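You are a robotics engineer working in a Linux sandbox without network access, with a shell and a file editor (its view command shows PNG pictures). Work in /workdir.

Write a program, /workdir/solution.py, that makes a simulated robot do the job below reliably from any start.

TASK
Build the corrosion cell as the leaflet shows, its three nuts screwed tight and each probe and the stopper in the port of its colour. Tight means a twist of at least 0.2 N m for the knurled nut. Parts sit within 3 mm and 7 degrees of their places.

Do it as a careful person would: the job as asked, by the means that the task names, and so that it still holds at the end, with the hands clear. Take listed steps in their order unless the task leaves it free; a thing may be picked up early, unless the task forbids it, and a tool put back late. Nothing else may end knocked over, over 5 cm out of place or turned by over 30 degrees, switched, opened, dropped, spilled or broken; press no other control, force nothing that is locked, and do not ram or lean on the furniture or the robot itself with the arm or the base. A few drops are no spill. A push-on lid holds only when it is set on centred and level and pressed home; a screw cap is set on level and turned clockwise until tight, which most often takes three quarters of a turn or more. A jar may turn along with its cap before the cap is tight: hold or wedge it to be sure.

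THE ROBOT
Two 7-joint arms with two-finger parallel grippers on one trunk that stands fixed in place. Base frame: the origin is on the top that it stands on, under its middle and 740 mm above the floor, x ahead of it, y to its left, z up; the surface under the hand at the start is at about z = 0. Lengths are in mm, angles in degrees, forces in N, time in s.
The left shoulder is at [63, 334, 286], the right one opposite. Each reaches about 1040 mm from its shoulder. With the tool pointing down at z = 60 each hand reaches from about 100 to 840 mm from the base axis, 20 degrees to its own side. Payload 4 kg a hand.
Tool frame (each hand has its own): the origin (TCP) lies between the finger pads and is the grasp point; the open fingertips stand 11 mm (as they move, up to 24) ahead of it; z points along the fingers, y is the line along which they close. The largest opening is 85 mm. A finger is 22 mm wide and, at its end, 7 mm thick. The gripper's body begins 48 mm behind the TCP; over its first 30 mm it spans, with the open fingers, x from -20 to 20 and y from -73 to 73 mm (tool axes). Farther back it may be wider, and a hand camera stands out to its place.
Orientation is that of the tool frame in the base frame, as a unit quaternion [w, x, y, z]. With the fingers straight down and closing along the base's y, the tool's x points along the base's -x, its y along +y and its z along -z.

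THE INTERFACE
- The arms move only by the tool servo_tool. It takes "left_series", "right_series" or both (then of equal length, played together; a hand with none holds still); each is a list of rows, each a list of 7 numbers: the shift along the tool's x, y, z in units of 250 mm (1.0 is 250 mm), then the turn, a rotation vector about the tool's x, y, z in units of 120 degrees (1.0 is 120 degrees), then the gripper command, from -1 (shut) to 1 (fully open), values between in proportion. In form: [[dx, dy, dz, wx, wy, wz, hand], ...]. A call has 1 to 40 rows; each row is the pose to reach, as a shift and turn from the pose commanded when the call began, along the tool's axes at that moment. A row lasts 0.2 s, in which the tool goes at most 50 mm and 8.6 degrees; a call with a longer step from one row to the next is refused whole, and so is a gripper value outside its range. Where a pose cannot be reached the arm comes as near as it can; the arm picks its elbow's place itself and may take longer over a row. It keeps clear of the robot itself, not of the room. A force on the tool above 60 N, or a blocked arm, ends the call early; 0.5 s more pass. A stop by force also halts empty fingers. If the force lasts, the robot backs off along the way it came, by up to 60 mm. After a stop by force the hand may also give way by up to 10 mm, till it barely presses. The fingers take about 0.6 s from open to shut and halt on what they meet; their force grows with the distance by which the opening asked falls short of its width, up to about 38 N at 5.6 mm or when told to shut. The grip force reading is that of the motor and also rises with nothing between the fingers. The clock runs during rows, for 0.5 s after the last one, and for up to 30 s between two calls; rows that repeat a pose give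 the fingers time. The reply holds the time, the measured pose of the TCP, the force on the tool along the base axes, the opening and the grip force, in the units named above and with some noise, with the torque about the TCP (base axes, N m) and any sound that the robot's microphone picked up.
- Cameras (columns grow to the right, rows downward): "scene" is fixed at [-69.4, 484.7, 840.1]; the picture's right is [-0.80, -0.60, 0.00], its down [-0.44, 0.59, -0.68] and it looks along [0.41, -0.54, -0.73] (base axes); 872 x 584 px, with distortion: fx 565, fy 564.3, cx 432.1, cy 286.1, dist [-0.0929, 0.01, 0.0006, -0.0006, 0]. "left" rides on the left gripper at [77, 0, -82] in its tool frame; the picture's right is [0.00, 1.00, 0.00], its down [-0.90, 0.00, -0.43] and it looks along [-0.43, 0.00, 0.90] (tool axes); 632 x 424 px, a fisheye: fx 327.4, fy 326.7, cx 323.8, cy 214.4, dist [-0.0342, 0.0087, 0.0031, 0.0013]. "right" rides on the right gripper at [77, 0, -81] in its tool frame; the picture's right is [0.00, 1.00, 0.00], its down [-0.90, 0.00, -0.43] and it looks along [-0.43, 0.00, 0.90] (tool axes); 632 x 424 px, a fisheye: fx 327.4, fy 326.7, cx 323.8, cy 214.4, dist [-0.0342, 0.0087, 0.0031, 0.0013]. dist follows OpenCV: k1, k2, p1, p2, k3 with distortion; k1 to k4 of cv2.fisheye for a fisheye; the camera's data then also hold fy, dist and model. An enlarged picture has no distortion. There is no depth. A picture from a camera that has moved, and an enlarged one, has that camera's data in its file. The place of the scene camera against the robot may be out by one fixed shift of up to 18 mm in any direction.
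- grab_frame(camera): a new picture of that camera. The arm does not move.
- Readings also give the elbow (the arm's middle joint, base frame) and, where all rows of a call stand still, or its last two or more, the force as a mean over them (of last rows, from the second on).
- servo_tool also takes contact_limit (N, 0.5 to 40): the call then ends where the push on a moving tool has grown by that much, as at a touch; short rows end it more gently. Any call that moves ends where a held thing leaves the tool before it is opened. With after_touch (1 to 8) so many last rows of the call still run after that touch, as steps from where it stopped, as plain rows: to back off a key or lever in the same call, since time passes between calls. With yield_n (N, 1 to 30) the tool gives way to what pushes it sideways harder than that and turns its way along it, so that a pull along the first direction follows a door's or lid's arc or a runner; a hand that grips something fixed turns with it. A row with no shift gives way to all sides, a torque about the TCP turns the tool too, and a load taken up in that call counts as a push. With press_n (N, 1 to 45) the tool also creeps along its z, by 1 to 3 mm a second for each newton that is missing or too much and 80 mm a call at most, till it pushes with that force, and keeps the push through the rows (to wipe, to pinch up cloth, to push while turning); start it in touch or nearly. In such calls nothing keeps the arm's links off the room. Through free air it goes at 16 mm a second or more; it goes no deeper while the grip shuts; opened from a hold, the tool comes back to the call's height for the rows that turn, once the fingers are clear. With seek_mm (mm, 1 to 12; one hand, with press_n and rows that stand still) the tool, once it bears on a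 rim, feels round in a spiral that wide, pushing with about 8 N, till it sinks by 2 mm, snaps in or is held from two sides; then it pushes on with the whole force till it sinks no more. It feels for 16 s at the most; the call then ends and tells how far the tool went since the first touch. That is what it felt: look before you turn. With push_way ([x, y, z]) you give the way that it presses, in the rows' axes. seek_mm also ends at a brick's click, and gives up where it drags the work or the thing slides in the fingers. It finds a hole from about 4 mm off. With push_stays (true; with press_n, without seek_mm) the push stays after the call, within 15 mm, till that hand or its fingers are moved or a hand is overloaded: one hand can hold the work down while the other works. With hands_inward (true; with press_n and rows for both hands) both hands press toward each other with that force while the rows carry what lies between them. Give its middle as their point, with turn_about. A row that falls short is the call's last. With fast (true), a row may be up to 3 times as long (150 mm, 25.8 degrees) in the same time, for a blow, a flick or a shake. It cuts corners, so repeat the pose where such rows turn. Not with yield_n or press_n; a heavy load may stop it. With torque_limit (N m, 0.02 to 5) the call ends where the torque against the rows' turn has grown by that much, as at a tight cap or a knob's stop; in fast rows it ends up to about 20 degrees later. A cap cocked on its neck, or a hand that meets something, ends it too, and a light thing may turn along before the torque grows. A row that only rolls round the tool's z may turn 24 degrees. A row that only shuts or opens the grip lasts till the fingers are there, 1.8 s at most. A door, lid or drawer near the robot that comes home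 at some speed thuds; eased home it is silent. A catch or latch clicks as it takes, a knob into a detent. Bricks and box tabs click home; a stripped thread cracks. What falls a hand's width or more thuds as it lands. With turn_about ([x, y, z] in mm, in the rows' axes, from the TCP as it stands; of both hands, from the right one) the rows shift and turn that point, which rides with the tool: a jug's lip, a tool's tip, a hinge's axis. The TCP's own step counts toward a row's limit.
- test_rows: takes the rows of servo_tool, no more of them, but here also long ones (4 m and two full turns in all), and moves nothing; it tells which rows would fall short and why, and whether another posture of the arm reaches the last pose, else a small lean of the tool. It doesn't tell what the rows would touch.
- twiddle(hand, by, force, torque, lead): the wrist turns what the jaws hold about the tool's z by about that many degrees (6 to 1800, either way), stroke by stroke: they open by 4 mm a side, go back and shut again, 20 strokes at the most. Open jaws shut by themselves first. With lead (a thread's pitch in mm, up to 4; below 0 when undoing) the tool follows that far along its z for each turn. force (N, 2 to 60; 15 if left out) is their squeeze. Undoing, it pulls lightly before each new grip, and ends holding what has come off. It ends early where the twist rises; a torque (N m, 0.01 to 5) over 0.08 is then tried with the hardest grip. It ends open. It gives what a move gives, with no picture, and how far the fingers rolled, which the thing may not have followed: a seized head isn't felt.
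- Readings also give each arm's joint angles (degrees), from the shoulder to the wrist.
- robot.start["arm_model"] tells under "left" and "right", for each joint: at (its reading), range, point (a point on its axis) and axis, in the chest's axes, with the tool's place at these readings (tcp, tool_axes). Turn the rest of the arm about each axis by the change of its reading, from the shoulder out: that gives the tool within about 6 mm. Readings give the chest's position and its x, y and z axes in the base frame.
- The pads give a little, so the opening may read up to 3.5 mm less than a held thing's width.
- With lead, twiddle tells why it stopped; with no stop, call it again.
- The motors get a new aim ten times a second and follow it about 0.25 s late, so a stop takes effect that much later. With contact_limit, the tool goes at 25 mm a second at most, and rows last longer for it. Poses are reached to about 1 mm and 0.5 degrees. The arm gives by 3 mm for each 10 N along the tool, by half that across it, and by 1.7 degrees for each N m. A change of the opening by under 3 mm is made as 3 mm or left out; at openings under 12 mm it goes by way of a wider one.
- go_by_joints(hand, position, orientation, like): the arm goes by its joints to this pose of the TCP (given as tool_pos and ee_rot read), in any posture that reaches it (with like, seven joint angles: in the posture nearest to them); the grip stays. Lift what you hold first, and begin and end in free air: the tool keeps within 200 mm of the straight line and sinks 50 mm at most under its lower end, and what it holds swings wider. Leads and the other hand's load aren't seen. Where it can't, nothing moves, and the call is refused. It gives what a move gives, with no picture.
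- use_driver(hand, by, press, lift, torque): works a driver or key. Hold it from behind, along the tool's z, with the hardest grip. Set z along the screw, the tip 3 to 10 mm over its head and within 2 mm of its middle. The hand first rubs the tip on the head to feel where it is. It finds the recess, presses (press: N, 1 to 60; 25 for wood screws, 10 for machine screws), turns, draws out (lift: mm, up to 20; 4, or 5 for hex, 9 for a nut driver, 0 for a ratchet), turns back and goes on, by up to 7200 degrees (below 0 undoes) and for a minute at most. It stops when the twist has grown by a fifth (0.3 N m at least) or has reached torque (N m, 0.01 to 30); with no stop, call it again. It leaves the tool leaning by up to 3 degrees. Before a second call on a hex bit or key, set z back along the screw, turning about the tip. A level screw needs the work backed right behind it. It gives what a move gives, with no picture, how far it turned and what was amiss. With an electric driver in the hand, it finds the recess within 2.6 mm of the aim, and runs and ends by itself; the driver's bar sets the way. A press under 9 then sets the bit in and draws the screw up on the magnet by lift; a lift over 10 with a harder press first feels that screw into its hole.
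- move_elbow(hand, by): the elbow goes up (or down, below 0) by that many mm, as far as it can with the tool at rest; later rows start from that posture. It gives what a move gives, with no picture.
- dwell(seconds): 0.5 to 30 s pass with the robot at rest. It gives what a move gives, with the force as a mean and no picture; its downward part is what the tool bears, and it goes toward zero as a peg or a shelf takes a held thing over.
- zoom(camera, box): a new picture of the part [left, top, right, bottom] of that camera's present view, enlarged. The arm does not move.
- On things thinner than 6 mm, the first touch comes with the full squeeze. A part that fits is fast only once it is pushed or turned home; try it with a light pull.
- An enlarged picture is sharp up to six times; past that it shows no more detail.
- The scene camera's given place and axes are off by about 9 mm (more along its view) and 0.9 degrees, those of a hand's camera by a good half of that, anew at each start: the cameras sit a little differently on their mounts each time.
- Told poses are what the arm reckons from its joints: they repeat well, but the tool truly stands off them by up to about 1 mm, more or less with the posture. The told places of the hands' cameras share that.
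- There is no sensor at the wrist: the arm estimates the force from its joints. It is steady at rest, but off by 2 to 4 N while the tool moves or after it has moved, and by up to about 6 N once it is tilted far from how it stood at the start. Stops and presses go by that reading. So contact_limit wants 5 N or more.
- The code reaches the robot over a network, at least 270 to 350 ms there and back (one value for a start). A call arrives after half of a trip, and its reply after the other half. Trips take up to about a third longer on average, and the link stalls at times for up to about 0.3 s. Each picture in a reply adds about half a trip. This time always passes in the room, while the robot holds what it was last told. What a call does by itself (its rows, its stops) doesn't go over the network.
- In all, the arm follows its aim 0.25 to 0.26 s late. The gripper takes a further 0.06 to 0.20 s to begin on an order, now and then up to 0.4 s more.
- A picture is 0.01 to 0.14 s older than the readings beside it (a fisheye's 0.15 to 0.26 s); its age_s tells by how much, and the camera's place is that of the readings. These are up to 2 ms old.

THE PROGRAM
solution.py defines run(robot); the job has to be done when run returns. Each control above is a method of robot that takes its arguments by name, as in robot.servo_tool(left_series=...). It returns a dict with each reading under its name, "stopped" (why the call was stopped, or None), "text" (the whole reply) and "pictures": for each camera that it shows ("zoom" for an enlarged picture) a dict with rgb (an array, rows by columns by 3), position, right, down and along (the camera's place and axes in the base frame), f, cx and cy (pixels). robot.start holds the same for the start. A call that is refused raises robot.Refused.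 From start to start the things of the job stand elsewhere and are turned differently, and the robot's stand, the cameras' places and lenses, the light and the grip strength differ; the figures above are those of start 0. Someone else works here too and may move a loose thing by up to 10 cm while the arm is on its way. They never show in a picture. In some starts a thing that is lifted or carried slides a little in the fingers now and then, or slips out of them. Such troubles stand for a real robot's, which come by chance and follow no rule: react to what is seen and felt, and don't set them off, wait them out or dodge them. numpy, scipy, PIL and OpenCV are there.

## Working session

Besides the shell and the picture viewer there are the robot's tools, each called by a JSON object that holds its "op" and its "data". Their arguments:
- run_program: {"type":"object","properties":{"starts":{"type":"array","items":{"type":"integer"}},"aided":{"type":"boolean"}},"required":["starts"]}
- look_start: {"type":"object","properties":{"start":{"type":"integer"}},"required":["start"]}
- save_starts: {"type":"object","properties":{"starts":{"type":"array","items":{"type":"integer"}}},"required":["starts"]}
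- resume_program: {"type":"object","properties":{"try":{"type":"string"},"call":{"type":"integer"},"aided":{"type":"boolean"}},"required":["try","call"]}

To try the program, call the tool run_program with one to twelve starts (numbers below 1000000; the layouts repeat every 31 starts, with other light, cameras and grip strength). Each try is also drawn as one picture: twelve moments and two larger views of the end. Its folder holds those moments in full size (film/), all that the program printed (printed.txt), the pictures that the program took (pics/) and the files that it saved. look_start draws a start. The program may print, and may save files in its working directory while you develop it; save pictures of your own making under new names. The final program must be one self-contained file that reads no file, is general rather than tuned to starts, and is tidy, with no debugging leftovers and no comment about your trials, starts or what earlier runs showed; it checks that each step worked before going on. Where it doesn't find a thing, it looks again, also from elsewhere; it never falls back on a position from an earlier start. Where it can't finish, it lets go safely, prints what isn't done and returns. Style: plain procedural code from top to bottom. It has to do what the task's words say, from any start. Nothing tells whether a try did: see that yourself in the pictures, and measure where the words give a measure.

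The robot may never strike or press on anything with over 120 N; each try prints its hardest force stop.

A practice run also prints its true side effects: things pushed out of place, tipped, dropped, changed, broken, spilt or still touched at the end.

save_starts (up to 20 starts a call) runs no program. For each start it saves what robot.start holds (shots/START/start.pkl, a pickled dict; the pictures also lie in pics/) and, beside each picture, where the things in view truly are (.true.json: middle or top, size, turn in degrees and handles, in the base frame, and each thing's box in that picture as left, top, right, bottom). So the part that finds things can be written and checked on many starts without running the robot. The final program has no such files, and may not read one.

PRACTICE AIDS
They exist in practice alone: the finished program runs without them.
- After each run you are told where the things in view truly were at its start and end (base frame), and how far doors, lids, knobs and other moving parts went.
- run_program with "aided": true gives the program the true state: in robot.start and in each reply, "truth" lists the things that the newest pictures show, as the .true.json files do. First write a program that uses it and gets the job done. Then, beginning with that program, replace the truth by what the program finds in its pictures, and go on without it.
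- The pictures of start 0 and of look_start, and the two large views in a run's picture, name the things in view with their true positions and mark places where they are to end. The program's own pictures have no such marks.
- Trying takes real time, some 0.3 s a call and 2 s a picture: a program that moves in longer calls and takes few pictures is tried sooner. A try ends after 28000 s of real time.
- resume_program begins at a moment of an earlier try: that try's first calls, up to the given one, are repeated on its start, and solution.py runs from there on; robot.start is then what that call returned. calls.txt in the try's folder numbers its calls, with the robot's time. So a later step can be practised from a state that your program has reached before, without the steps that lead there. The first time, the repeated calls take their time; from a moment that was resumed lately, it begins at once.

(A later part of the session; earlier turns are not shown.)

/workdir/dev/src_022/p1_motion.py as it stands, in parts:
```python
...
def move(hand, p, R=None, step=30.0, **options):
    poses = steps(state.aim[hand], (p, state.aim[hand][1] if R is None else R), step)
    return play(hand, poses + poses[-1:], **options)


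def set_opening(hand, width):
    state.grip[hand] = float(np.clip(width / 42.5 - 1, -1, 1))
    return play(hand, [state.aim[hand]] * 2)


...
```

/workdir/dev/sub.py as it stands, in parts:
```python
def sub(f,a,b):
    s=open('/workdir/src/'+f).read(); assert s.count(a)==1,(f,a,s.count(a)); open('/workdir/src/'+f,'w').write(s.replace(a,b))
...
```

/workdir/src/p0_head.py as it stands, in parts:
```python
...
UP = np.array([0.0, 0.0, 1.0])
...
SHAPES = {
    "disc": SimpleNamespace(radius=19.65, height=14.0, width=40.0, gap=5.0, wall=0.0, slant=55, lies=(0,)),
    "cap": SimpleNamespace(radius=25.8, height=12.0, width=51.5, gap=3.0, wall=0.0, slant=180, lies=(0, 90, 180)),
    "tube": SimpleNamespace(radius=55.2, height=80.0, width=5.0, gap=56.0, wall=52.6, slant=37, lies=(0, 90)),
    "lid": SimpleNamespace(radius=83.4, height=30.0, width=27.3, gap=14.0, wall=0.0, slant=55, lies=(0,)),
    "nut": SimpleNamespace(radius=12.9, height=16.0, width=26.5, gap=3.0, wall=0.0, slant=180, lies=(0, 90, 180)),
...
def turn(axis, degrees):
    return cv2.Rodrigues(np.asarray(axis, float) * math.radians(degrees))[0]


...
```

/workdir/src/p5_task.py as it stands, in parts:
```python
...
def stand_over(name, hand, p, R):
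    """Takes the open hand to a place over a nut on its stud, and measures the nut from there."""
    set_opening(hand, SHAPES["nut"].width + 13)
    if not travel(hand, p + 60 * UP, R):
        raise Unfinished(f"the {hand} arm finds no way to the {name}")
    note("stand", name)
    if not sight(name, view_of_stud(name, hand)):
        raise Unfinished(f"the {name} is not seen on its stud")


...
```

```bash
cd /workdir; cat dev/st668.py dev/exp_press.py dev/log.py dev/t_yaw.py dev/sum.py dev/t_dry.py; cat runs/039_start668/log.txt | cut -c1-200 | head -120
```

```text
TH={'leaflet': ('leaflet', [492.69454365220696, -84.66306026238537, 0.0], [[0.10288390810924536, 0.9946933705681206, 0.0], [-0.9946933705681206, 0.10288390810924536, 0.0], [0.0, 0.0, 1.0]]), 'base': ('base', [308.03434971442516, 95.15100209125816, 0.33082737381832317], [[-0.15375702193428556, 0.9881086874458899, 2.436349130112894e-16], [-0.9881086874459213, -0.15375702193429663, 1.983263975233207e-16], [-2.3342861571947017e-16, 2.1024370044593303e-16, 1.000000000000115]]), 'holder': ('holder', [319.9532300833782, -146.91376153645885, 0.0], [[-0.30706783842229624, -0.9516876286926602, 0.0], [0.9516876286926601, -0.30706783842229624, 0.0], [0.0, 0.0, 1.0]]), 'cap': ('cap', [307.57999716735355, 95.99283547400604, 19.756664115150585], [[0.17083580472106882, 0.985299511735112, 6.953685015018764e-10], [-0.9852995117351443, 0.1708358047210675, 5.795121393655925e-10], [4.5219888216697655e-10, -7.841471206095377e-10, 1.0000000000001157]]), 'tube': ('tube', [308.0974941220977, 95.28030521137023, 14.550198343159693], [[0.9851515388560886, -0.17168705684943336, 4.305550014524276e-09], [0.17168705684943267, 0.9851515388561213, -1.4685149483268697e-08], [-1.7203685790703249e-09, 1.5206305129056622e-08, 1.0000000000001148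]]), 'first nut': ('nut', [376.19231509152934, 84.02652460776858, 104.70621829658504], [[0.9844639276514413, -0.1755869447117941, -3.3282619378362454e-09], [0.1755869447117949, 0.9844639276514736, 1.6158454310225e-09], [2.992832963792561e-09, -2.1751406060194018e-09, 1.0000000000001052]]), 'second nut': ('nut', [294.90922291369446, 162.21813332905273, 106.15626667030097], [[0.3469264810873598, -0.9378923268267256, 2.6301401877659447e-10], [0.9378923268267518, 0.34692648108737356, 2.489660826102862e-09], [-2.4262798911103756e-09, -6.170506876240727e-10, 1.0000000000000913]]), 'third nut': ('nut', [274.81107205441106, 35.07559448752419, 106.20104509001104], [[0.935010012233894, 0.3546213149578604, 1.1984872031764352e-07], [-0.35462131495788235, 0.9350100122337539, 5.614062366917486e-07], [8.702686463888451e-08, -5.674213627097111e-07, 0.9999999999999086]]), 'disc': ('disc', [307.90155195346983, 95.2419614708223, 14.385227624419286], [[-0.34156022615907, 0.9398598895081727, -1.0911083358811398e-09], [-0.9398598895081997, -0.3415602261590859, 7.652261106964499e-10], [3.465256320885174e-10, 1.2868601887439083e-09, 1.0000000000001168]]), 'reference electrode': ('probe', [344.5418618377019, -140.0084067307946, 100.0], [[1.0, 0.0, 0.0], [0.0, 1.0, 0.0], [0.0, 0.0, 1.0]]), 'first graphite electrode': ('probe', [310.52993721065144, -202.76472651257052, 100.0], [[1.0, 0.0, 0.0], [0.0, 1.0, 0.0], [0.0, 0.0, 1.0]]), 'second graphite electrode': ('probe', [328.3712489128667, -91.68232206830535, 100.0], [[1.0, 0.0, 0.0], [0.0, 1.0, 0.0], [0.0, 0.0, 1.0]]), 'port stopper': ('probe', [278.6254261111997, -107.66630362479866, 100.0], [[1.0, 0.0, 0.0], [0.0, 1.0, 0.0], [0.0, 0.0, 1.0]]), 'temperature probe': ('probe', [360.10086031563725, -187.1112717689919, 100.0], [[1.0, 0.0, 0.0], [0.0,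 1.0, 0.0], [0.0, 0.0, 1.0]]), 'gas tube': ('probe', [294.88246605719735, -155.24948622072705, 100.0], [[1.0, 0.0, 0.0], [0.0, 1.0, 0.0], [0.0, 0.0, 1.0]]), 'lid': ('lid', [307.9252162559808, 95.07918493025494, 94.70621829658504], [[-0.155060821611928, 0.9879049253855535, 3.812956038035493e-09], [-0.987904925385554, -0.1550608216119281, 8.836919468686659e-10], [1.4642437165466741e-09, -3.6298120452466175e-09, 1.0000000000000016]])}
MOUNTS={'left': [1.9930511521503465, 4.333259954697912, 4.200157180092287, 0.07723803791520094, -0.9584736062834088, 0.09515665487002807], 'right': [-3.626768213545312, 0.38772198047877665, -0.9928873964703002, -0.24150311767420007, -0.9109463128070255, 0.022101938543257156]}

def restore(robot):
    _set_truth(robot.start); begin(robot)
    for n,(k,a,ax) in TH.items(): state.things[n]=SimpleNamespace(name=n,kind=k,at=np.array(a),axes=np.array(ax),in_port=False)
    state.mounts={h:np.array(x) for h,x in MOUNTS.items()}; state.calibrated=dict.fromkeys(HANDS,True); state.parked['right']=True
    state.cell=['base','disc','cap','tube','lid',*NUTS]; state.grip['left']=39.9/42.5-1
    lid=state.things['lid']; state.table_tone={h:np.array([5.0,0,0]) for h in HANDS}
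    state.studs={n:min(STUD_BEARINGS,key=lambda b:apart(on(lid,STUD_RADIUS*spoke(b)),state.things[n].at)) for n in NUTS}
    state.studs=dict(sorted(state.studs.items(),key=lambda kv:kv[1]))
def yaws():
    r=state.robot.grab_frame(camera='scene'); _set_truth(r)
    return [(t['centre'][0],t['yaw']) for t in TRUTH[0] if t['name'] in('knurled nut','cell base')]

_ph=press_home
def press_home(hand,back):
    _ph(hand,back); print('  ',yaws())
def run(robot):
    restore(robot)
    try:
        print(yaws())
        for n in state.studs:
            print(n); turn_nut(n,plan_stance(n),180,home=True)
        for n in state.studs:
            print(n,push_nut(n),yaws())
    except Exception:
        traceback.print_exc(file=_LOG); _LOG.flush(); print('CRASH')
    note('end')


import pickle, time, traceback
TRUTH=[None]; _LOG=open('log.txt','w'); _META=[]; _TAG=[('start',)]; _T0=time.time()
def _fmt(x):
    if isinstance(x,SimpleNamespace): return '{'+' '.join(f'{k}={_fmt(v)}' for k,v in vars(x).items())+'}'
    if isinstance(x,(float,np.floating)): return '%.2f'%x
    if isinstance(x,dict): return ' '.join(f'{k}={_fmt(v)}' for k,v in x.items())
    if isinstance(x,list): return '['+' '.join(map(_fmt,x))+']'
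    if isinstance(x,np.ndarray): return str(x.round(2).tolist())
    return str(x)
def note(*a):
    if a[0] not in('fit','candidate','mount','carry','plan','in_port'): _TAG[0]=a
    print('## %.0f %.0f'%(state.now['clock'],time.time()-_T0),*map(_fmt,a),file=_LOG,flush=True)
def _set_truth(r):
    t=r.get('truth')
    if t is not None: TRUTH[0]=t['things'] if isinstance(t,dict) else t
_ask=ask; _N=[0]
def ask(method,**k):
    h=k.get('hand') or k.get('camera') or ('left' if 'left_series' in k else 'right' if 'right_series' in k else None)
    opts={a:b for a,b in k.items() if a not in('left_series','right_series','hand','like','orientation')}
    try: r=_ask(method,**k)
    except state.robot.Refused as e:
        print('   REFUSED',method,h,_fmt(opts)[:200],str(e)[:300],file=_LOG,flush=True); raise
    _N[0]+=1
    extra=[l[:260] for l in r['text'].split('\n') if l and not l.startswith(('left_','right_','chest','clock','truth','left joints','right joints'))]
    if method=='grab_frame':
        _set_truth(r)
        tag=_TAG[0]; nm=tag[1] if len(tag)>1 and isinstance(tag[1],str) else ''
        if TRUTH[0] and nm in state.things:
            th=state.things[nm]; key={'probe':nm.replace('first ','').replace('second ',''),'base':'cell base'}.get(th.kind,th.kind)
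            c=[t for t in TRUTH[0] if t['name'].endswith(key) and (th.kind=='probe' or t['name']!='gas tube')]
            c.sort(key=lambda t:np.linalg.norm(np.array(t['centre'])-tool_pose(h)[0]))
            print('   truth',len(_META),[(t['centre'],t['yaw'],t['tilt'],t['foot_top_z']) for t in c[:1]],file=_LOG,flush=True)
    elif method=='test_rows':
        if 'every row' not in r['text']: print('  ',_N[0],'test_rows',r['text'][:400],file=_LOG,flush=True)
    elif method not in('dwell','zoom') and h:
        print('  ',_N[0],method[:5],h[0],r[h+'_tool_pos'],'F',r[h+'_wrist_force'],'Tz',r[h+'_torque'][2],'w',r[h+'_width'],r[h+'_grasp_force'],'j',[round(v) for v in r[h+'_joint angles']],{a:b for a,b in opts.items() if a!='position'} or '',extra or '',file=_LOG,flush=True)
    return r
_make_view=make_view
def make_view(hand,picture,p,width):
    _META.append(dict(tag=tuple(_fmt(x) if not isinstance(x,(str,int,float)) else x for x in _TAG[0]),hand=hand,picture={k:v for k,v in picture.items() if k!='rgb'},p=list(p),width=width,truth=TRUTH[0],call=_N[0],mount=state.mounts[hand].copy(),things={n:(t.kind,t.at.copy(),t.axes.copy(),{'in_port':t.in_port}) for n,t in state.things.items()}))
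    print('   view',len(_META)-1,file=_LOG,flush=True)
    cv2.imwrite('v%03d.png'%(len(_META)-1),picture['rgb'][...,::-1])
    pickle.dump(_META,open('meta.pkl','wb'))
    return _make_view(hand,picture,p,width)
_run=run
def run(robot):
    _set_truth(robot.start)
    try: _run(robot)
    except Exception:
        traceback.print_exc(file=_LOG); _LOG.flush(); print('CRASH')
    note('end')
import pickle,glob,re,sys,numpy as np
rows=[]
for d in sorted(glob.glob('runs/018_*')+glob.glob('runs/019_*')+glob.glob('runs/021_*')+glob.glob('runs/025_*')):
    try: m=pickle.load(open(d+'/meta.pkl','rb'))
    except Exception: continue
    log=open(d+'/log.txt').read()
    g={}
    for h,w,f in re.findall(r'servo (l|r) .* w (2[5-7]\.\d) (\d+\.\d) j',log):
        if float(f)>10: g.setdefault(h,[]).append(float(f))
    seq={}; hand={}
    for v in m:
        if v['tag'][0] in('stand','turned') and v['truth']:
            n=v['tag'][1]; at=v['things'][n][1]
            c=[t for t in v['truth'] if t['name']=='knurled nut']
            c.sort(key=lambda t:np.hypot(*(np.array(t['centre'][:2])-at[:2])))
            if c: seq.setdefault(n,[]).append((v['tag'][0],c[0]['yaw'],c[0]['foot_top_z'][0])); hand[n]=v['hand'][0]
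    if len(seq)<3: continue
    s=int(d.split('start')[1]); out=[]
    for n,q in seq.items():
        y=[a[1] for a in q if a[0]=='turned']; y0=q[0][1]
        inc=[(y0-y[0])%360]+[((y[i]-y[i+1])+30)%360-30 for i in range(len(y)-1)]
        out.append('%s %4d:'%(hand[n],y0)+' '.join('%3d'%x for x in inc[:5]).ljust(19)+' S%4d'%sum(inc))
    rows.append((np.median(sum(g.values(),[])),s%31,' | '.join(out)))
for g,l,t in sorted(rows): print('%4.1f L%2d'%(g,l),t)
import sys,re,collections,numpy as np
SUP=collections.defaultdict(list)
for run in sys.argv[1:]:
    L=open(f'/workdir/runs/{run}/log.txt').read().split('\n'); out=[]; tag=''; touch=[]; grip=0; last=''
    for l in L:
        if l.startswith('##'):
            w=l.split(' ',3); t=w[1]; b=w[3]
            if b.startswith('fit '):
                m=re.match(r'fit (.*?) \[(.*?)\] \[(.*?)\] (\S+) (\S+) (\S+)',b); n=m[1].split()[-1]; d=np.array(eval(m[3])); s=float(m[6])
                k='probe' if n in('electrode','stopper','probe') or m[1]=='gas tube' else n
                SUP[k+'@'+tag].append(s)
                least={"base":.55,"holder":.4,"leaflet":.3,"lid":.45,"tube":.2,"disc":.42,"cap":.5,"nut":.47,"probe":.4}[k]
                if s<least: out.append(f'{t}:low({k}@{tag} {s})')
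                elif np.linalg.norm(d)>2.5 and tag!='take45': out.append(f'{t}:jump({k}@{tag} {d.round(1).tolist()} {s})')
            elif b.startswith('in_port'): SUP['in_port'].append(float(b.split()[-1]))
            elif b.startswith('touch'):
                z=eval(b[b.index('['):])[2]
                if abs(z)>1.5: out.append(f'{t}:{b}')
            elif b.startswith(('find_again','still')): out.append(f'{t}:{b}')
            elif b.startswith('gains'): out.append(b.split()[-2][0]+b.split()[-1][:-1])
            elif b.startswith('enter') and not b.endswith('(0, 0)'): out.append(f'{t}:{b}')
            if not b.startswith(('fit','candidate','mount','carry','plan','in_port')): tag=b.split()[0]+(b.split()[-1] if b.startswith('take') else ''); last=b
        else:
            m=re.search(r' w (\S+) (\S+) ',l)
            if m and float(m[1])>3: grip=max(grip,float(m[2]))
            if 'left the tool' in l: out.append(f'{t}:SLIP({last} at {re.search(r"\[.*?\]",l)[0]})')
            elif 'REFUSED' in l or 'Error' in l or 'crack' in l or 'test_rows' in l or 'fall short' in l or 'fell short' in l: out.append(f'{t}:'+l.strip()[:170])
            elif 'torque_limit' in l: pass
            elif 'seek_mm' in l: out.append('SEEK')
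            elif 'stopped' in l and 'as much as was asked' not in l: out.append(f'{t}:'+l[l.index('stopped'):][:130])
            elif 'stopped' in l and not (tag=='enter'): out.append(f'{t}:contact({last})')
    print(run,'grip',grip,'|',' '.join(out)[:1500],'\n')
print(' '.join(f'{k}:{min(v):.2f}/{np.median(v):.2f}' for k,v in sorted(SUP.items())))
# dry run of the task logic with a kinematic stand-in for the robot and perfect sight
import sys,time,pickle,os,re,json,glob
for f in ('p0_head.py','p1_motion.py','p2_plan.py','p3_camera.py','p4_find.py','p5_task.py'): exec(compile(open('/workdir/src/'+f).read(),f,'exec'))
_src=open('/workdir/dev/p4_aided_old.py').read(); exec(_src[:_src.index('def is_table')].replace("new_thing('nut',c)","new_thing(NUTS[0],c)").replace("new_thing('probe',c+rod*UP)","new_thing([n for n in PROBES if n.endswith(k)][0],c+rod*UP)"))
def truth_things(s):
    seen=[]
    for f in glob.glob(f'/workdir/shots/{s}/**/*.true.json',recursive=True):
        t=json.load(open(f)); seen+=_things_from(t['things'] if isinstance(t,dict) else t)
    out={}
    for k,t in seen:
        if any(apart(t.at,o.at)<5 and o.kind==t.kind for o in out.values()): continue
        names=[n for n in (NUTS if k=='nut' else [n for n in PROBES if n.endswith(k)] if t.kind=='probe' else [k]) if n not in out]
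        if names: t.name=names[0]; out[names[0]]=t
    return out
class Fake:
    class Refused(Exception): pass
    def __init__(s):
        s.pose={h:around(h,0,350,400) for h in HANDS}; s.w=dict.fromkeys(HANDS,85.); s.t=0; s.start=s.reply(); s.n=0
    def reply(s):
        r={'clock':s.t,'stopped':None,'text':''}
        for h in HANDS:
            x,y,z,w=Rotation.from_matrix(s.pose[h][1]).as_quat(); r.update({h+'_tool_pos':list(s.pose[h][0]),h+'_ee_rot':[w,x,y,z],h+'_width':s.w[h],h+'_grasp_force':20,h+'_torque':[0,0,0.3*(len(state.studs)==3 and thread_left(list(state.studs)[-1])<0.2) if hasattr(state,'studs') else 0]})
        return r
    def servo_tool(s,left_series=None,right_series=None,contact_limit=None,torque_limit=None,**k):
        h='left' if left_series else 'right'; rows=np.array(left_series or right_series); p,R=s.pose[h]; assert len(rows)<=40
        d=np.diff(np.vstack([np.zeros(7),rows]),axis=0); assert np.linalg.norm(d[:,:3],axis=1).max()*250<=50,d
        for r in d: assert np.linalg.norm(r[3:6])*120<=(8.6 if np.abs(r[[0,1,3,4]]).max()>1e-9 else 24),r
        r=rows[-1]; s.pose[h]=(p+R@r[:3]*250-(R[:,2]*3 if contact_limit in(8,) else 0),R@turn(r[3:6],120)); s.w[h]=(r[6]+1)*42.5 if r[6]>-1 else (PLAN[0].width if PLAN[0] and PLAN[0].makeshift else SHAPES[state.things[CUR[0]].kind].width); s.t+=0.2*len(rows)+1; s.n+=1
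        for r in rows:
            q=(p+R@r[:3]*250,R@turn(r[3:6],120)); dist=np.linalg.norm(q[0]-WRIST_TO_TCP*q[1][:,2]-SHOULDER[h]); j=posture(h,*q)
            if j[5]<-15: j[4],j[6]=180-abs(j[4]),180-abs(j[6])
            if not 255<dist<725 or abs(j[5])>115 or abs(j[6])>170 or abs(j[4])>165: W.add((sys._getframe(4).f_code.co_name if sys._getframe(3).f_code.co_name=='move' else sys._getframe(3).f_code.co_name,int(round(dist,-1)),*[int(round(v,-1)) for v in j[4:]]))
        return {**s.reply(),'stopped':'torque' if torque_limit else None}
    def go_by_joints(s,hand,position,orientation,like):
        w,x,y,z=orientation; s.pose[hand]=(np.array(position),Rotation.from_quat([x,y,z,w]).as_matrix()); s.t+=4; s.n+=1; return s.reply()
< truncated lines 176-183 >
...(*a,**k): return True
sight_held=sight_height=stands_in_port=sight
def find_again(name,hand):
    t=state.things[name]; t.at,t.axes=PLAN[0].goal.at.copy(),PLAN[0].goal.axes
def survey():
    state.things=truth_things(S); assert len(state.things)==16,sorted(state.things)
    feet=[rows[rows[:,2]<25] for rows in [robot_body(),*map(body,state.things.values())]]; state.table=ConvexHull(np.vstack(feet)[:,:2]).equations
if __name__=='__main__':
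  for S in map(int,sys.argv[1:]):
    L=[]; W=set(); t0=time.time(); r=Fake()
    try: run(r)
    except AssertionError as e: print('ASSERT',str(e)[:300])
    print(S,'%.0fs cpu, %.0fs %d calls'%(time.time()-t0,r.t,r.n),'|'.join(L),W or '',flush=True)
   1 servo r [328.1, -554.9, 419.8] F [0.0, 1.6, 0.3] Tz -0.11 w 39.7 0.0 j [-34, 5, 7, 81, -1, 94, 1]  
   2 servo l [374.4, 83.3, 330.0] F [-0.1, -1.4, 2.4] Tz -0.05 w 39.9 0.0 j [13, 15, -33, 87, 8, 80, 32]  
   3 go_by l [327.8, 554.9, 419.9] F [0.8, 0.5, 3.4] Tz -0.04 w 39.9 0.1 j [-35, 5, 6, 81, -1, 95, 1]  
   4 go_by r [376.2, 84.6, 329.8] F [-0.6, 0.1, -1.8] Tz -0.17 w 39.7 0.0 j [52, 29, -1, 63, 0, 88, -3]  
   5 servo r [375.8, 83.8, 190.8] F [-2.6, 1.8, 1.1] Tz -0.2 w 39.7 0.0 j [52, 34, -2, 81, 1, 65, -4]  
## 1589 8 stand first nut
   truth 0 [([376.0, 85.0, 112.0], -12.0, 0, [104.0, 120.0])]
   view 0
## 1590 10 fit lid [309.23, 95.9, 94.43] [1.3, 0.82, -0.28] -99.02 0.00 0.92
## 1590 10 fit first nut [376.92, 84.58, 104.43] [0.04, -0.57, 0.0] 10.01 0.00 0.73
   8 servo r [376.6, 84.3, 131.4] F [-0.9, 1.4, 2.4] Tz -0.17 w 39.7 0.1 j [51, 38, -2, 86, 1, 56, -4] {'contact_limit': 12} 
   9 servo r [375.3, 85.6, 130.7] F [-4.4, 0.1, -0.1] Tz -0.14 w 26.9 20.9 j [87, 53, 66, 87, -50, 73, -54]  
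   10 servo r [376.9, 83.9, 131.8] F [-2.3, -1.8, 2.9] Tz -0.08 w 26.9 20.7 j [40, 40, -21, 85, 16, 58, 16]  
   11 servo r [377.0, 85.4, 128.4] F [-6.1, -7.0, 29.3] Tz -0.17 w 26.5 21.0 j [40, 41, -21, 85, 16, 57, 16] {'press_n': 45.0, 'push_way': [0.0032948863244212697, 0.005399452452709779, 0.9999799946185
## 1605 33 home 0 [1.48, -0.13, 3.41] [0.0, 0.0, 0.0] [-6.1, -7.0, 29.3]
   12 servo r [377.0, 85.4, 128.3] F [-9.4, -9.6, 44.8] Tz -0.19 w 26.5 21.0 j [40, 41, -21, 85, 15, 57, 16] {'press_n': 45.0, 'push_way': [-0.0036187369266369677, 0.0074157071606733216, 0.99996595543
## 1607 47 home 0 [1.48, -0.12, 3.51] [-0.1, -1.5, 0.0] [-9.4, -9.6, 44.8]
   13 servo r [377.1, 85.5, 128.5] F [-9.4, -6.2, 44.1] Tz 0.26 w 26.9 20.5 j [42, 40, -18, 85, 14, 56, 8] {'press_n': 45.0, 'push_way': [-0.0033800338003380044, 0.01022610226102261, 0.999941999419994
## 1608 64 home 10 [1.56, -0.33, 3.31] [-0.2, -3.0, 0.0] [-9.4, -6.2, 44.1]
   14 servo r [377.8, 86.3, 128.4] F [-8.6, -2.7, 44.1] Tz 0.21 w 26.9 20.9 j [43, 40, -15, 86, 12, 56, -1] {'press_n': 45.0, 'push_way': [-0.005579079451890441, 0.0009318462453695147, 0.9999840026395
## 1610 78 home 10 [2.5, -0.38, 3.43] [-0.4, -4.6, 0.0] [-8.6, -2.7, 44.1]
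   15 servo r [377.8, 85.8, 128.5] F [-7.6, 2.2, 44.2] Tz 0.33 w 26.5 20.5 j [45, 39, -13, 86, 10, 54, -9] {'press_n': 45.0, 'push_way': [-0.011654690343627584, 9.189505584622417e-05, 0.99993207756741
## 1611 93 home 10 [1.98, -0.49, 3.34] [-1.3, -7.0, 0.0] [-7.6, 2.2, 44.2]
   16 servo r [378.5, 85.8, 128.7] F [-4.5, 3.1, 43.9] Tz 0.28 w 26.9 20.0 j [47, 38, -10, 87, 8, 54, -18] {'press_n': 45.0, 'push_way': [-0.020549136588379483, 0.0012435846427293297, 0.99978807078435
## 1613 108 home 10 [2.38, -0.37, 3.16] [-2.2, -8.9, 0.0] [-4.5, 3.1, 43.9]
   17 servo r [379.3, 85.7, 129.0] F [-0.5, 8.9, 43.9] Tz 0.23 w 26.5 20.9 j [48, 38, -7, 87, 6, 53, -26] {'press_n': 45.0, 'push_way': [-0.024798476153927638, 0.003541782843939696, 0.999686196441028]
## 1615 123 home 10 [2.89, -0.3, 2.9] [-3.8, -10.8, 0.0] [-0.5, 8.9, 43.9]
   18 servo r [380.9, 85.6, 129.0] F [5.7, 11.7, 43.8] Tz 0.19 w 26.9 20.9 j [51, 38, -4, 88, 4, 52, -35] {'press_n': 45.0, 'push_way': [-0.03210195208899615, 0.0035868773074027825, 0.9994781633348762
## 1616 137 home 10 [4.22, -0.15, 2.99] [-6.2, -12.6, 0.0] [5.7, 11.7, 43.8]
   19 servo r [381.3, 86.0, 128.7] F [0.7, 1.0, 4.3] Tz -0.14 w 26.9 21.1 j [50, 39, -4, 85, 3, 56, -35] {'press_n': 4, 'push_way': [-0.043840166476579234, 0.0061628349040558665, 0.9990195489925364]} 
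   20 servo r [381.3, 85.9, 128.7] F [-2.1, 0.6, -0.9] Tz -0.15 w 39.7 0.0 j [50, 39, -4, 85, 3, 56, -35]  
   21 servo r [373.9, 83.2, 127.5] F [-0.7, 0.1, -0.2] Tz -0.12 w 39.7 0.0 j [50, 39, -4, 86, 3, 56, -34]  
   22 servo r [376.3, 81.9, 128.4] F [0.1, 0.3, 0.0] Tz -0.35 w 26.5 20.4 j [27, 48, -47, 84, 37, 65, 0]  
   23 servo r [376.4, 81.9, 128.1] F [-4.9, -11.0, 31.6] Tz -0.11 w 26.5 20.7 j [26, 48, -47, 85, 37, 64, 0] {'press_n': 45.0, 'push_way': [0.008926364992481322, 0.00493641390640023, 0.999947974559559
## 1627 181 home 0 [0.02, 0.1, 0.3] [0.0, 0.0, 0.0] [-4.9, -11.0, 31.6]
   24 servo r [376.4, 81.9, 128.1] F [-7.0, -15.4, 46.5] Tz -0.11 w 26.5 20.4 j [26, 48, -47, 85, 37, 64, 0] {'press_n': 45.0, 'push_way': [0.003521743262915144, 0.008224070915102978, 0.99995998019019
## 1628 195 home 0 [0.02, 0.1, 0.3] [-0.1, 0.0, 0.0] [-7.0, -15.4, 46.5]
   25 servo r [376.8, 84.1, 128.4] F [-3.0, -11.9, 45.5] Tz 0.03 w 26.9 20.6 j [28, 47, -44, 85, 35, 63, -8] {'press_n': 45.0, 'push_way': [0.0007023490674865399, 0.008458203727252443, 0.9999639820991
## 1630 210 home 10 [2.24, -0.25, -0.0] [-0.2, 0.0, 0.0] [-3.0, -11.9, 45.5]
   26 servo r [377.6, 85.8, 128.2] F [-0.5, -4.6, 43.5] Tz 0.01 w 26.9 20.5 j [29, 46, -42, 85, 33, 62, -17] {'press_n': 45.0, 'push_way': [0.0004697054946548513, 0.0027882517661426288, 0.999996002506
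## 1631 224 home 10 [4.04, -0.75, 0.21] [-0.7, -2.2, 0.0] [-0.5, -4.6, 43.5]
   27 servo r [376.9, 84.3, 128.5] F [0.5, 0.8, 44.4] Tz 0.31 w 26.5 20.6 j [30, 45, -39, 86, 31, 60, -25] {'press_n': 45.0, 'push_way': [-0.0017230579575859576, -0.0010166242072632598, 0.999997998771
## 1633 239 home 10 [2.25, -1.02, -0.07] [-2.0, -6.1, 0.0] [0.5, 0.8, 44.4]
   28 servo r [376.4, 83.8, 128.6] F [0.3, 4.3, 44.4] Tz 0.19 w 26.9 20.8 j [32, 44, -36, 86, 28, 59, -34] {'press_n': 45.0, 'push_way': [-0.01161860938955766, 0.0010507786269625804, 0.999931949574634
## 1634 253 home 10 [1.32, -1.37, -0.19] [-2.6, -8.5, 0.0] [0.3, 4.3, 44.4]
   29 servo r [375.4, 83.4, 128.5] F [0.8, 5.3, 44.9] Tz 0.22 w 26.5 20.6 j [33, 43, -33, 86, 26, 58, -42] {'press_n': 45.0, 'push_way': [-0.010764639209673582, 0.0002478765574743776, 0.99994202886962
## 1636 268 home 10 [0.01, -1.75, -0.1] [-2.7, -10.4, 0.0] [0.8, 5.3, 44.9]
   30 servo r [375.5, 83.6, 128.5] F [1.3, 7.0, 44.5] Tz 0.34 w 26.5 20.7 j [35, 42, -30, 86, 24, 57, -50] {'press_n': 45.0, 'push_way': [-0.013171864034693113, 0.0025372033181580993, 0.99991002825112
## 1638 283 home 10 [-0.12, -1.88, -0.09] [-1.8, -11.9, 0.0] [1.3, 7.0, 44.5]
   31 servo r [375.6, 84.2, 128.5] F [0.3, -2.4, 4.8] Tz -0.06 w 26.9 21.1 j [35, 42, -30, 85, 23, 59, -50] {'press_n': 4, 'push_way': [-0.01721721721721722, 0.004884884884884885, 0.9998398398398399]}
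   32 servo r [375.6, 84.2, 128.5] F [-0.3, -1.5, -1.4] Tz -0.18 w 39.7 0.2 j [35, 42, -30, 85, 23, 59, -50]  
   33 servo r [375.3, 82.5, 127.3] F [-0.5, 1.6, 2.8] Tz -0.1 w 39.9 1.4 j [35, 43, -30, 85, 23, 60, -50]  
   34 servo r [375.3, 82.5, 127.3] F [-0.4, 1.6, 2.8] Tz -0.09 w 39.9 1.3 j [35, 43, -30, 85, 23, 60, -50]  
   35 servo r [375.2, 81.5, 185.3] F [-2.6, 1.1, -0.1] Tz -0.21 w 39.7 0.1 j [35, 39, -31, 80, 20, 68, -48]  
## 1646 332 turned first nut
   truth 1 [([376.0, 85.0, 112.0], -13.0, 0, [104.0, 120.0])]
   view 1
## 1647 333 fit lid [309.13, 96.08, 94.4] [-0.1, 0.18, -0.03] -99.10 0.00 0.90
## 1647 333 fit first nut [376.94, 85.07, 105.64] [0.18, -0.17, 1.25] 9.93 0.00 0.80
   38 servo r [375.1, 81.4, 185.0] F [-2.6, 1.2, 0.0] Tz -0.2 w 39.7 0.1 j [35, 39, -31, 80, 20, 68, -48]  
   39 servo r [375.4, 80.9, 330.2] F [-2.3, -0.8, 0.1] Tz -0.16 w 39.7 0.1 j [35, 33, -34, 62, 17, 89, -44]  
   40 go_by r [296.9, 163.3, 329.7] F [-1.5, 0.0, 1.1] Tz -0.12 w 39.7 0.0 j [64, 34, -1, 56, 0, 90, -4]  
   41 servo r [296.4, 163.3, 192.3] F [-1.6, -0.8, -1.8] Tz -0.07 w 39.7 0.1 j [63, 38, -2, 74, 1, 68, -5]  
## 1656 337 stand second nut
   truth 2 [([294.0, 163.0, 112.0], 70.0, 0, [104.0, 120.0])]
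   view 2
## 1657 339 fit lid [308.91, 96.8, 94.67] [-0.21, 0.72, 0.27] -98.89 0.00 0.93
## 1657 339 fit second nut [295.86, 164.04, 106.12] [0.15, 0.03, 0.0] 69.73 0.00 0.84
   44 servo r [295.9, 163.8, 133.2] F [-2.0, 0.8, 1.3] Tz -0.16 w 39.7 0.1 j [63, 41, -2, 79, 2, 60, -5] {'contact_limit': 12} 
   45 servo r [294.5, 163.6, 134.0] F [-2.5, -6.2, 1.0] Tz -0.12 w 26.9 21.1 j [97, 55, 66, 81, -51, 76, -58]  
   46 servo r [295.4, 164.3, 132.7] F [-0.5, 0.1, -0.1] Tz -0.15 w 26.9 20.5 j [54, 43, -20, 79, 15, 61, 15]  
   47 servo r [295.1, 165.0, 128.7] F [-6.1, -5.1, 21.7] Tz -0.1 w 26.5 20.5 j [54, 43, -19, 79, 15, 60, 14] {'press_n': 45.0, 'push_way': [0.0014124223142719676, 0.0014164235106296785, 0.999997999401
## 1672 362 home 0 [0.68, -0.3, 4.0] [0.0, 0.0, 0.0] [-6.1, -5.1, 21.7]
   48 servo r [295.1, 165.0, 128.7] F [-8.5, -11.1, 44.5] Tz -0.12 w 26.5 20.7 j [54, 43, -19, 79, 15, 60, 14] {'press_n': 45.0, 'push_way': [-0.004241251169094883, -0.0014204190236119655, 0.999989997
## 1674 376 home 0 [0.68, -0.3, 4.0] [0.3, -0.7, 0.0] [-8.5, -11.1, 44.5]
   49 servo r [295.6, 165.5, 128.7] F [-7.8, -10.0, 45.4] Tz 0.21 w 26.9 20.5 j [55, 43, -17, 79, 13, 59, 6] {'press_n': 45.0, 'push_way': [-0.004241251169094883, -0.0014204190236119655, 0.99998999704
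## 1675 390 home 10 [1.19, -0.0, 4.01] [0.6, -1.4, 0.0] [-7.8, -10.0, 45.4]
   50 servo r [296.2, 165.9, 128.8] F [-6.3, -8.3, 45.2] Tz 0.24 w 26.9 21.3 j [56, 42, -14, 80, 11, 58, -2] {'press_n': 45.0, 'push_way': [-0.00586472748206501, -0.002362681623654002, 0.9999800111537
## 1677 405 home 10 [1.72, 0.22, 3.93] [0.4, -2.6, 0.0] [-6.3, -8.3, 45.2]
   51 servo r [296.6, 165.4, 128.8] F [-3.7, -7.0, 46.1] Tz 0.23 w 26.5 21.3 j [58, 42, -12, 80, 9, 58, -10] {'press_n': 45.0, 'push_way': [-0.014879837071280318, -0.0032277954157310567, 0.99988407917
## 1679 420 home 10 [1.48, 0.51, 3.92] [-0.4, -4.2, 0.0] [-3.7, -7.0, 46.1]
   52 servo r [297.6, 165.9, 128.8] F [-3.5, -4.4, 45.5] Tz 0.32 w 26.9 20.7 j [59, 42, -9, 80, 7, 57, -19] {'press_n': 45.0, 'push_way': [-0.015110416501991608, -0.0019470845260810277, 0.999883935351
## 1680 436 home 10 [2.54, 0.71, 3.96] [-1.6, -5.3, 0.0] [-3.5, -4.4, 45.5]
   53 servo r [299.0, 166.2, 128.7] F [5.1, 0.1, 43.3] Tz 0.14 w 26.9 20.7 j [61, 41, -6, 81, 5, 56, -28] {'press_n': 45.0, 'push_way': [-0.02320967169609524, 0.00223500542258695, 0.9997281209861615]}
## 1682 451 home 10 [3.83, 0.91, 4.13] [-3.8, -6.9, 0.0] [5.1, 0.1, 43.3]
   54 servo r [300.7, 166.1, 129.0] F [10.4, 4.5, 44.4] Tz 0.25 w 26.9 20.6 j [63, 41, -3, 81, 3, 56, -36] {'press_n': 45.0, 'push_way': [-0.03368108584396244, 0.004628698933538965, 0.9994219127088191
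## 1683 467 home 10 [5.33, 1.16, 3.9] [-7.4, -8.8, 0.0] [10.4, 4.5, 44.4]
   55 servo r [301.1, 166.4, 128.8] F [4.7, 2.8, 3.6] Tz -0.1 w 26.9 20.5 j [62, 42, -3, 79, 3, 58, -36] {'press_n': 4, 'push_way': [-0.039445192017387234, 0.00793582558379004, 0.9991902218792049]} 
   56 servo r [301.1, 166.4, 128.8] F [-0.8, -0.1, 1.8] Tz -0.2 w 39.7 0.0 j [62, 42, -3, 79, 3, 58, -36]  
   57 servo r [291.4, 162.8, 129.7] F [0.2, -0.1, -0.7] Tz -0.14 w 39.7 0.0 j [62, 42, -4, 80, 2, 60, -36]  
   58 servo r [295.5, 163.0, 129.9] F [1.2, -0.1, 1.5] Tz -0.11 w 26.9 20.6 j [41, 50, -46, 78, 37, 68, -1]  
   59 servo r [295.3, 163.2, 128.5] F [-1.0, -9.3, 28.8] Tz -0.17 w 26.9 21.1 j [41, 50, -46, 79, 37, 67, -1] {'press_n': 45.0, 'push_way': [0.005653639555471086, 0.0028368226785767873, 0.999979994198
## 1693 505 home 0 [0.2, -0.2, 1.4] [0.0, 0.0, 0.0] [-1.0, -9.3, 28.8]
   60 servo r [295.3, 163.3, 128.5] F [-2.4, -14.4, 44.1] Tz -0.2 w 26.9 21.4 j [41, 50, -46, 79, 37, 66, -1] {'press_n': 45.0, 'push_way': [4.00119235532178e-06, -0.0028288429952125736, 0.99999599880
## 1694 518 home 0 [0.3, -0.2, 1.4] [0.2, -0.2, 0.0] [-2.4, -14.4, 44.1]
   61 servo r [295.5, 165.3, 128.3] F [-0.1, -9.4, 44.8] Tz 0.16 w 26.5 21.0 j [42, 49, -44, 79, 35, 66, -9] {'press_n': 45.0, 'push_way': [4.00119235532178e-06, -0.0028288429952125736, 0.999995998807
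## 1696 532 home 10 [2.27, -0.37, 1.61] [0.4, -0.5, 0.0] [-0.1, -9.4, 44.8]
   62 servo r [296.4, 166.0, 128.6] F [1.9, -1.9, 45.7] Tz 0.22 w 26.9 20.8 j [43, 48, -41, 79, 33, 64, -18] {'press_n': 45.0, 'push_way': [-0.0030463184322254123, -0.0025905700053570437, 0.9999920044
## 1698 546 home 10 [3.12, -0.13, 1.33] [0.4, -2.8, 0.0] [1.9, -1.9, 45.7]
   63 servo r [296.1, 164.5, 128.6] F [3.2, 0.6, 44.4] Tz 0.18 w 26.9 21.2 j [44, 47, -38, 80, 31, 63, -27] {'press_n': 45.0, 'push_way': [-0.008834301875290438, -0.0013791104737444345, 0.999960025783
## 1699 559 home 10 [1.58, -0.21, 1.33] [-0.5, -5.8, 0.0] [3.2, 0.6, 44.4]
   64 servo r [296.1, 164.0, 128.7] F [3.9, 1.8, 45.9] Tz 0.23 w 26.9 20.5 j [45, 46, -36, 80, 29, 62, -35] {'press_n': 45.0, 'push_way': [-0.017850249131390557, -0.00117614819467253, 0.99983997983745
## 1701 573 home 10 [1.13, -0.17, 1.22] [-1.1, -7.3, 0.0] [3.9, 1.8, 45.9]
   65 servo r [296.4, 164.0, 128.7] F [5.1, 2.9, 46.2] Tz 0.39 w 26.9 20.7 j [47, 45, -33, 80, 27, 61, -43] {'press_n': 45.0, 'push_way': [-0.017879417879417884, 0.0003838157684311538, 0.9998400767631
## 1702 588 home 10 [1.31, -0.16, 1.23] [-1.7, -8.3, 0.0] [5.1, 2.9, 46.2]
   66 servo r [295.9, 163.4, 128.6] F [4.2, 6.1, 44.4] Tz 0.33 w 26.5 20.5 j [48, 45, -30, 80, 25, 60, -52] {'press_n': 45.0, 'push_way': [-0.022242856370982427, 0.0023413533022086774, 0.9997498554164
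## 1704 602 home 10 [0.52, -0.13, 1.31] [-2.6, -9.3, 0.0] [4.2, 6.1, 44.4]
   67 servo r [296.1, 163.6, 128.6] F [2.7, 2.3, 3.5] Tz 0.04 w 26.5 20.8 j [48, 45, -30, 79, 24, 62, -52] {'press_n': 4, 'push_way': [-0.020008838603500653, 0.004851233505106195, 0.9997880334907088]}
   68 servo r [296.0, 163.6, 128.6] F [-2.4, 1.2, 0.6] Tz -0.05 w 39.7 0.1 j [48, 45, -30, 79, 24, 62, -52]  
   69 servo r [291.4, 162.5, 127.3] F [-1.0, 1.6, 3.9] Tz -0.16 w 39.7 0.0 j [48, 46, -30, 78, 23, 63, -52]  
   70 servo r [291.4, 162.5, 127.2] F [-0.8, 1.9, 4.4] Tz -0.16 w 39.7 0.2 j [48, 46, -30, 78, 23, 63, -52]  
   71 servo r [290.8, 162.1, 186.7] F [-1.2, -0.6, 1.0] Tz -0.33 w 39.7 0.1 j [48, 42, -31, 74, 21, 71, -50]  
## 1712 649 turned second nut
   truth 3 [([294.0, 163.0, 112.0], 55.0, 0, [104.0, 120.0])]
   view 3
## 1713 651 fit lid [308.67, 96.56, 94.6] [-0.25, -0.24, -0.06] -99.15 0.00 0.90
## 1713 651 fit second nut [295.86, 163.75, 106.49] [0.09, -0.09, 0.94] 69.47 0.00 0.79
   74 servo r [290.7, 162.1, 186.7] F [-1.3, -0.6, 0.9] Tz -0.32 w 39.7 0.0 j [48, 42, -31, 74, 21, 71, -50]  
   75 servo r [290.1, 162.6, 330.4] F [-0.4, 0.7, -0.3] Tz -0.17 w 39.7 0.2 j [50, 36, -31, 56, 18, 92, -46]  
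   76 go_by r [275.2, 36.8, 330.0] F [-1.3, -0.4, -1.8] Tz -0.18 w 39.7 0.1 j [59, 16, -1, 83, 0, 81, 0]  
```

```bash
cd /workdir; python3 - <<'E'
import sys; sys.path.insert(0,'dev')
from sub import sub
sub('p5_task.py','''    set_opening(hand, SHAPES["nut"].width + 13)
    move(hand, p, R @ turn(UP, 60), step=4)
''','''    set_opening(hand, SHAPES["nut"].width + 13)
    for height in (6, 0):  # The first move after a press goes astray by a few millimetres.
        move(hand, p + height * UP, R @ turn(UP, 60), step=4)
''')
E
sed -n 30,50p dev/t_dry.py | cut -c1-260; cat dev/lint.py | head -40
```

```text
            q=(p+R@r[:3]*250,R@turn(r[3:6],120)); dist=np.linalg.norm(q[0]-WRIST_TO_TCP*q[1][:,2]-SHOULDER[h]); j=posture(h,*q)
            if j[5]<-15: j[4],j[6]=180-abs(j[4]),180-abs(j[6])
            if not 255<dist<725 or abs(j[5])>115 or abs(j[6])>170 or abs(j[4])>165: W.add((sys._getframe(4).f_code.co_name if sys._getframe(3).f_code.co_name=='move' else sys._getframe(3).f_code.co_name,int(round(dist,-1)),*[int(round(v,-1)) for v in j[4:]]))
        return {**s.reply(),'stopped':'torque' if torque_limit else None}
    def go_by_joints(s,hand,position,orientation,like):
        w,x,y,z=orientation; s.pose[hand]=(np.array(position),Rotation.from_quat([x,y,z,w]).as_matrix()); s.t+=4; s.n+=1; return s.reply()
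    def test_rows(s,**k): return {'text':''}
PLAN=[None]; CUR=['disc']; W=set()
def note(*a):
    if len(a)>1 and isinstance(a[1],str) and a[1] in state.things: CUR[0]=a[1]
    if a[0]=='plan' and (a[2].lean or a[2].cost>35): L.append('<%s %s %d %d %.0f>'%(a[1][:7],a[2].hand[0],a[2].lean,a[2].take,a[2].cost))
    if a[0]=='carry' and a[2]-a[3]/50>4: L.append('%s c%.1f z%.0f b%.0f%s'%(a[1][:7],a[2]-a[3]/50,*a[3:5],' late'*int(a[5]!=a[6])))
def look(h): return None
def sight(*a,**k): return True
sight_held=sight_height=stands_in_port=sight
def find_again(name,hand):
    t=state.things[name]; t.at,t.axes=PLAN[0].goal.at.copy(),PLAN[0].goal.axes
def survey():
    state.things=truth_things(S); assert len(state.things)==16,sorted(state.things)
    feet=[rows[rows[:,2]<25] for rows in [robot_body(),*map(body,state.things.values())]]; state.table=ConvexHull(np.vstack(feet)[:,:2]).equations
if __name__=='__main__':
import ast,builtins,sys,symtable
src=open('/workdir/solution.py').read(); top=symtable.symtable(src,'s','exec')
g={s.get_name() for s in top.get_symbols() if s.is_assigned() or s.is_imported() or s.is_namespace()}|set(dir(builtins)); used=set()
def walk(t):
    for s in t.get_symbols():
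        if s.is_referenced() and (s.is_global() or t is top):
            used.add(s.get_name())
            if s.get_name() not in g: print('undefined',s.get_name(),'in',t.get_name())
        if t is not top and s.is_local() and not s.is_referenced() and s.get_name() not in('_',) and not s.is_free() and not any(s.get_name() in [x.get_name() for x in c.get_symbols()] for c in t.get_children()) and not s.get_name().startswith('.'): print('unused local',s.get_name(),'in',t.get_name())
    for c in t.get_children(): walk(c)
walk(top); print('unused globals',sorted(g-set(dir(builtins))-used-{'run'}))
```

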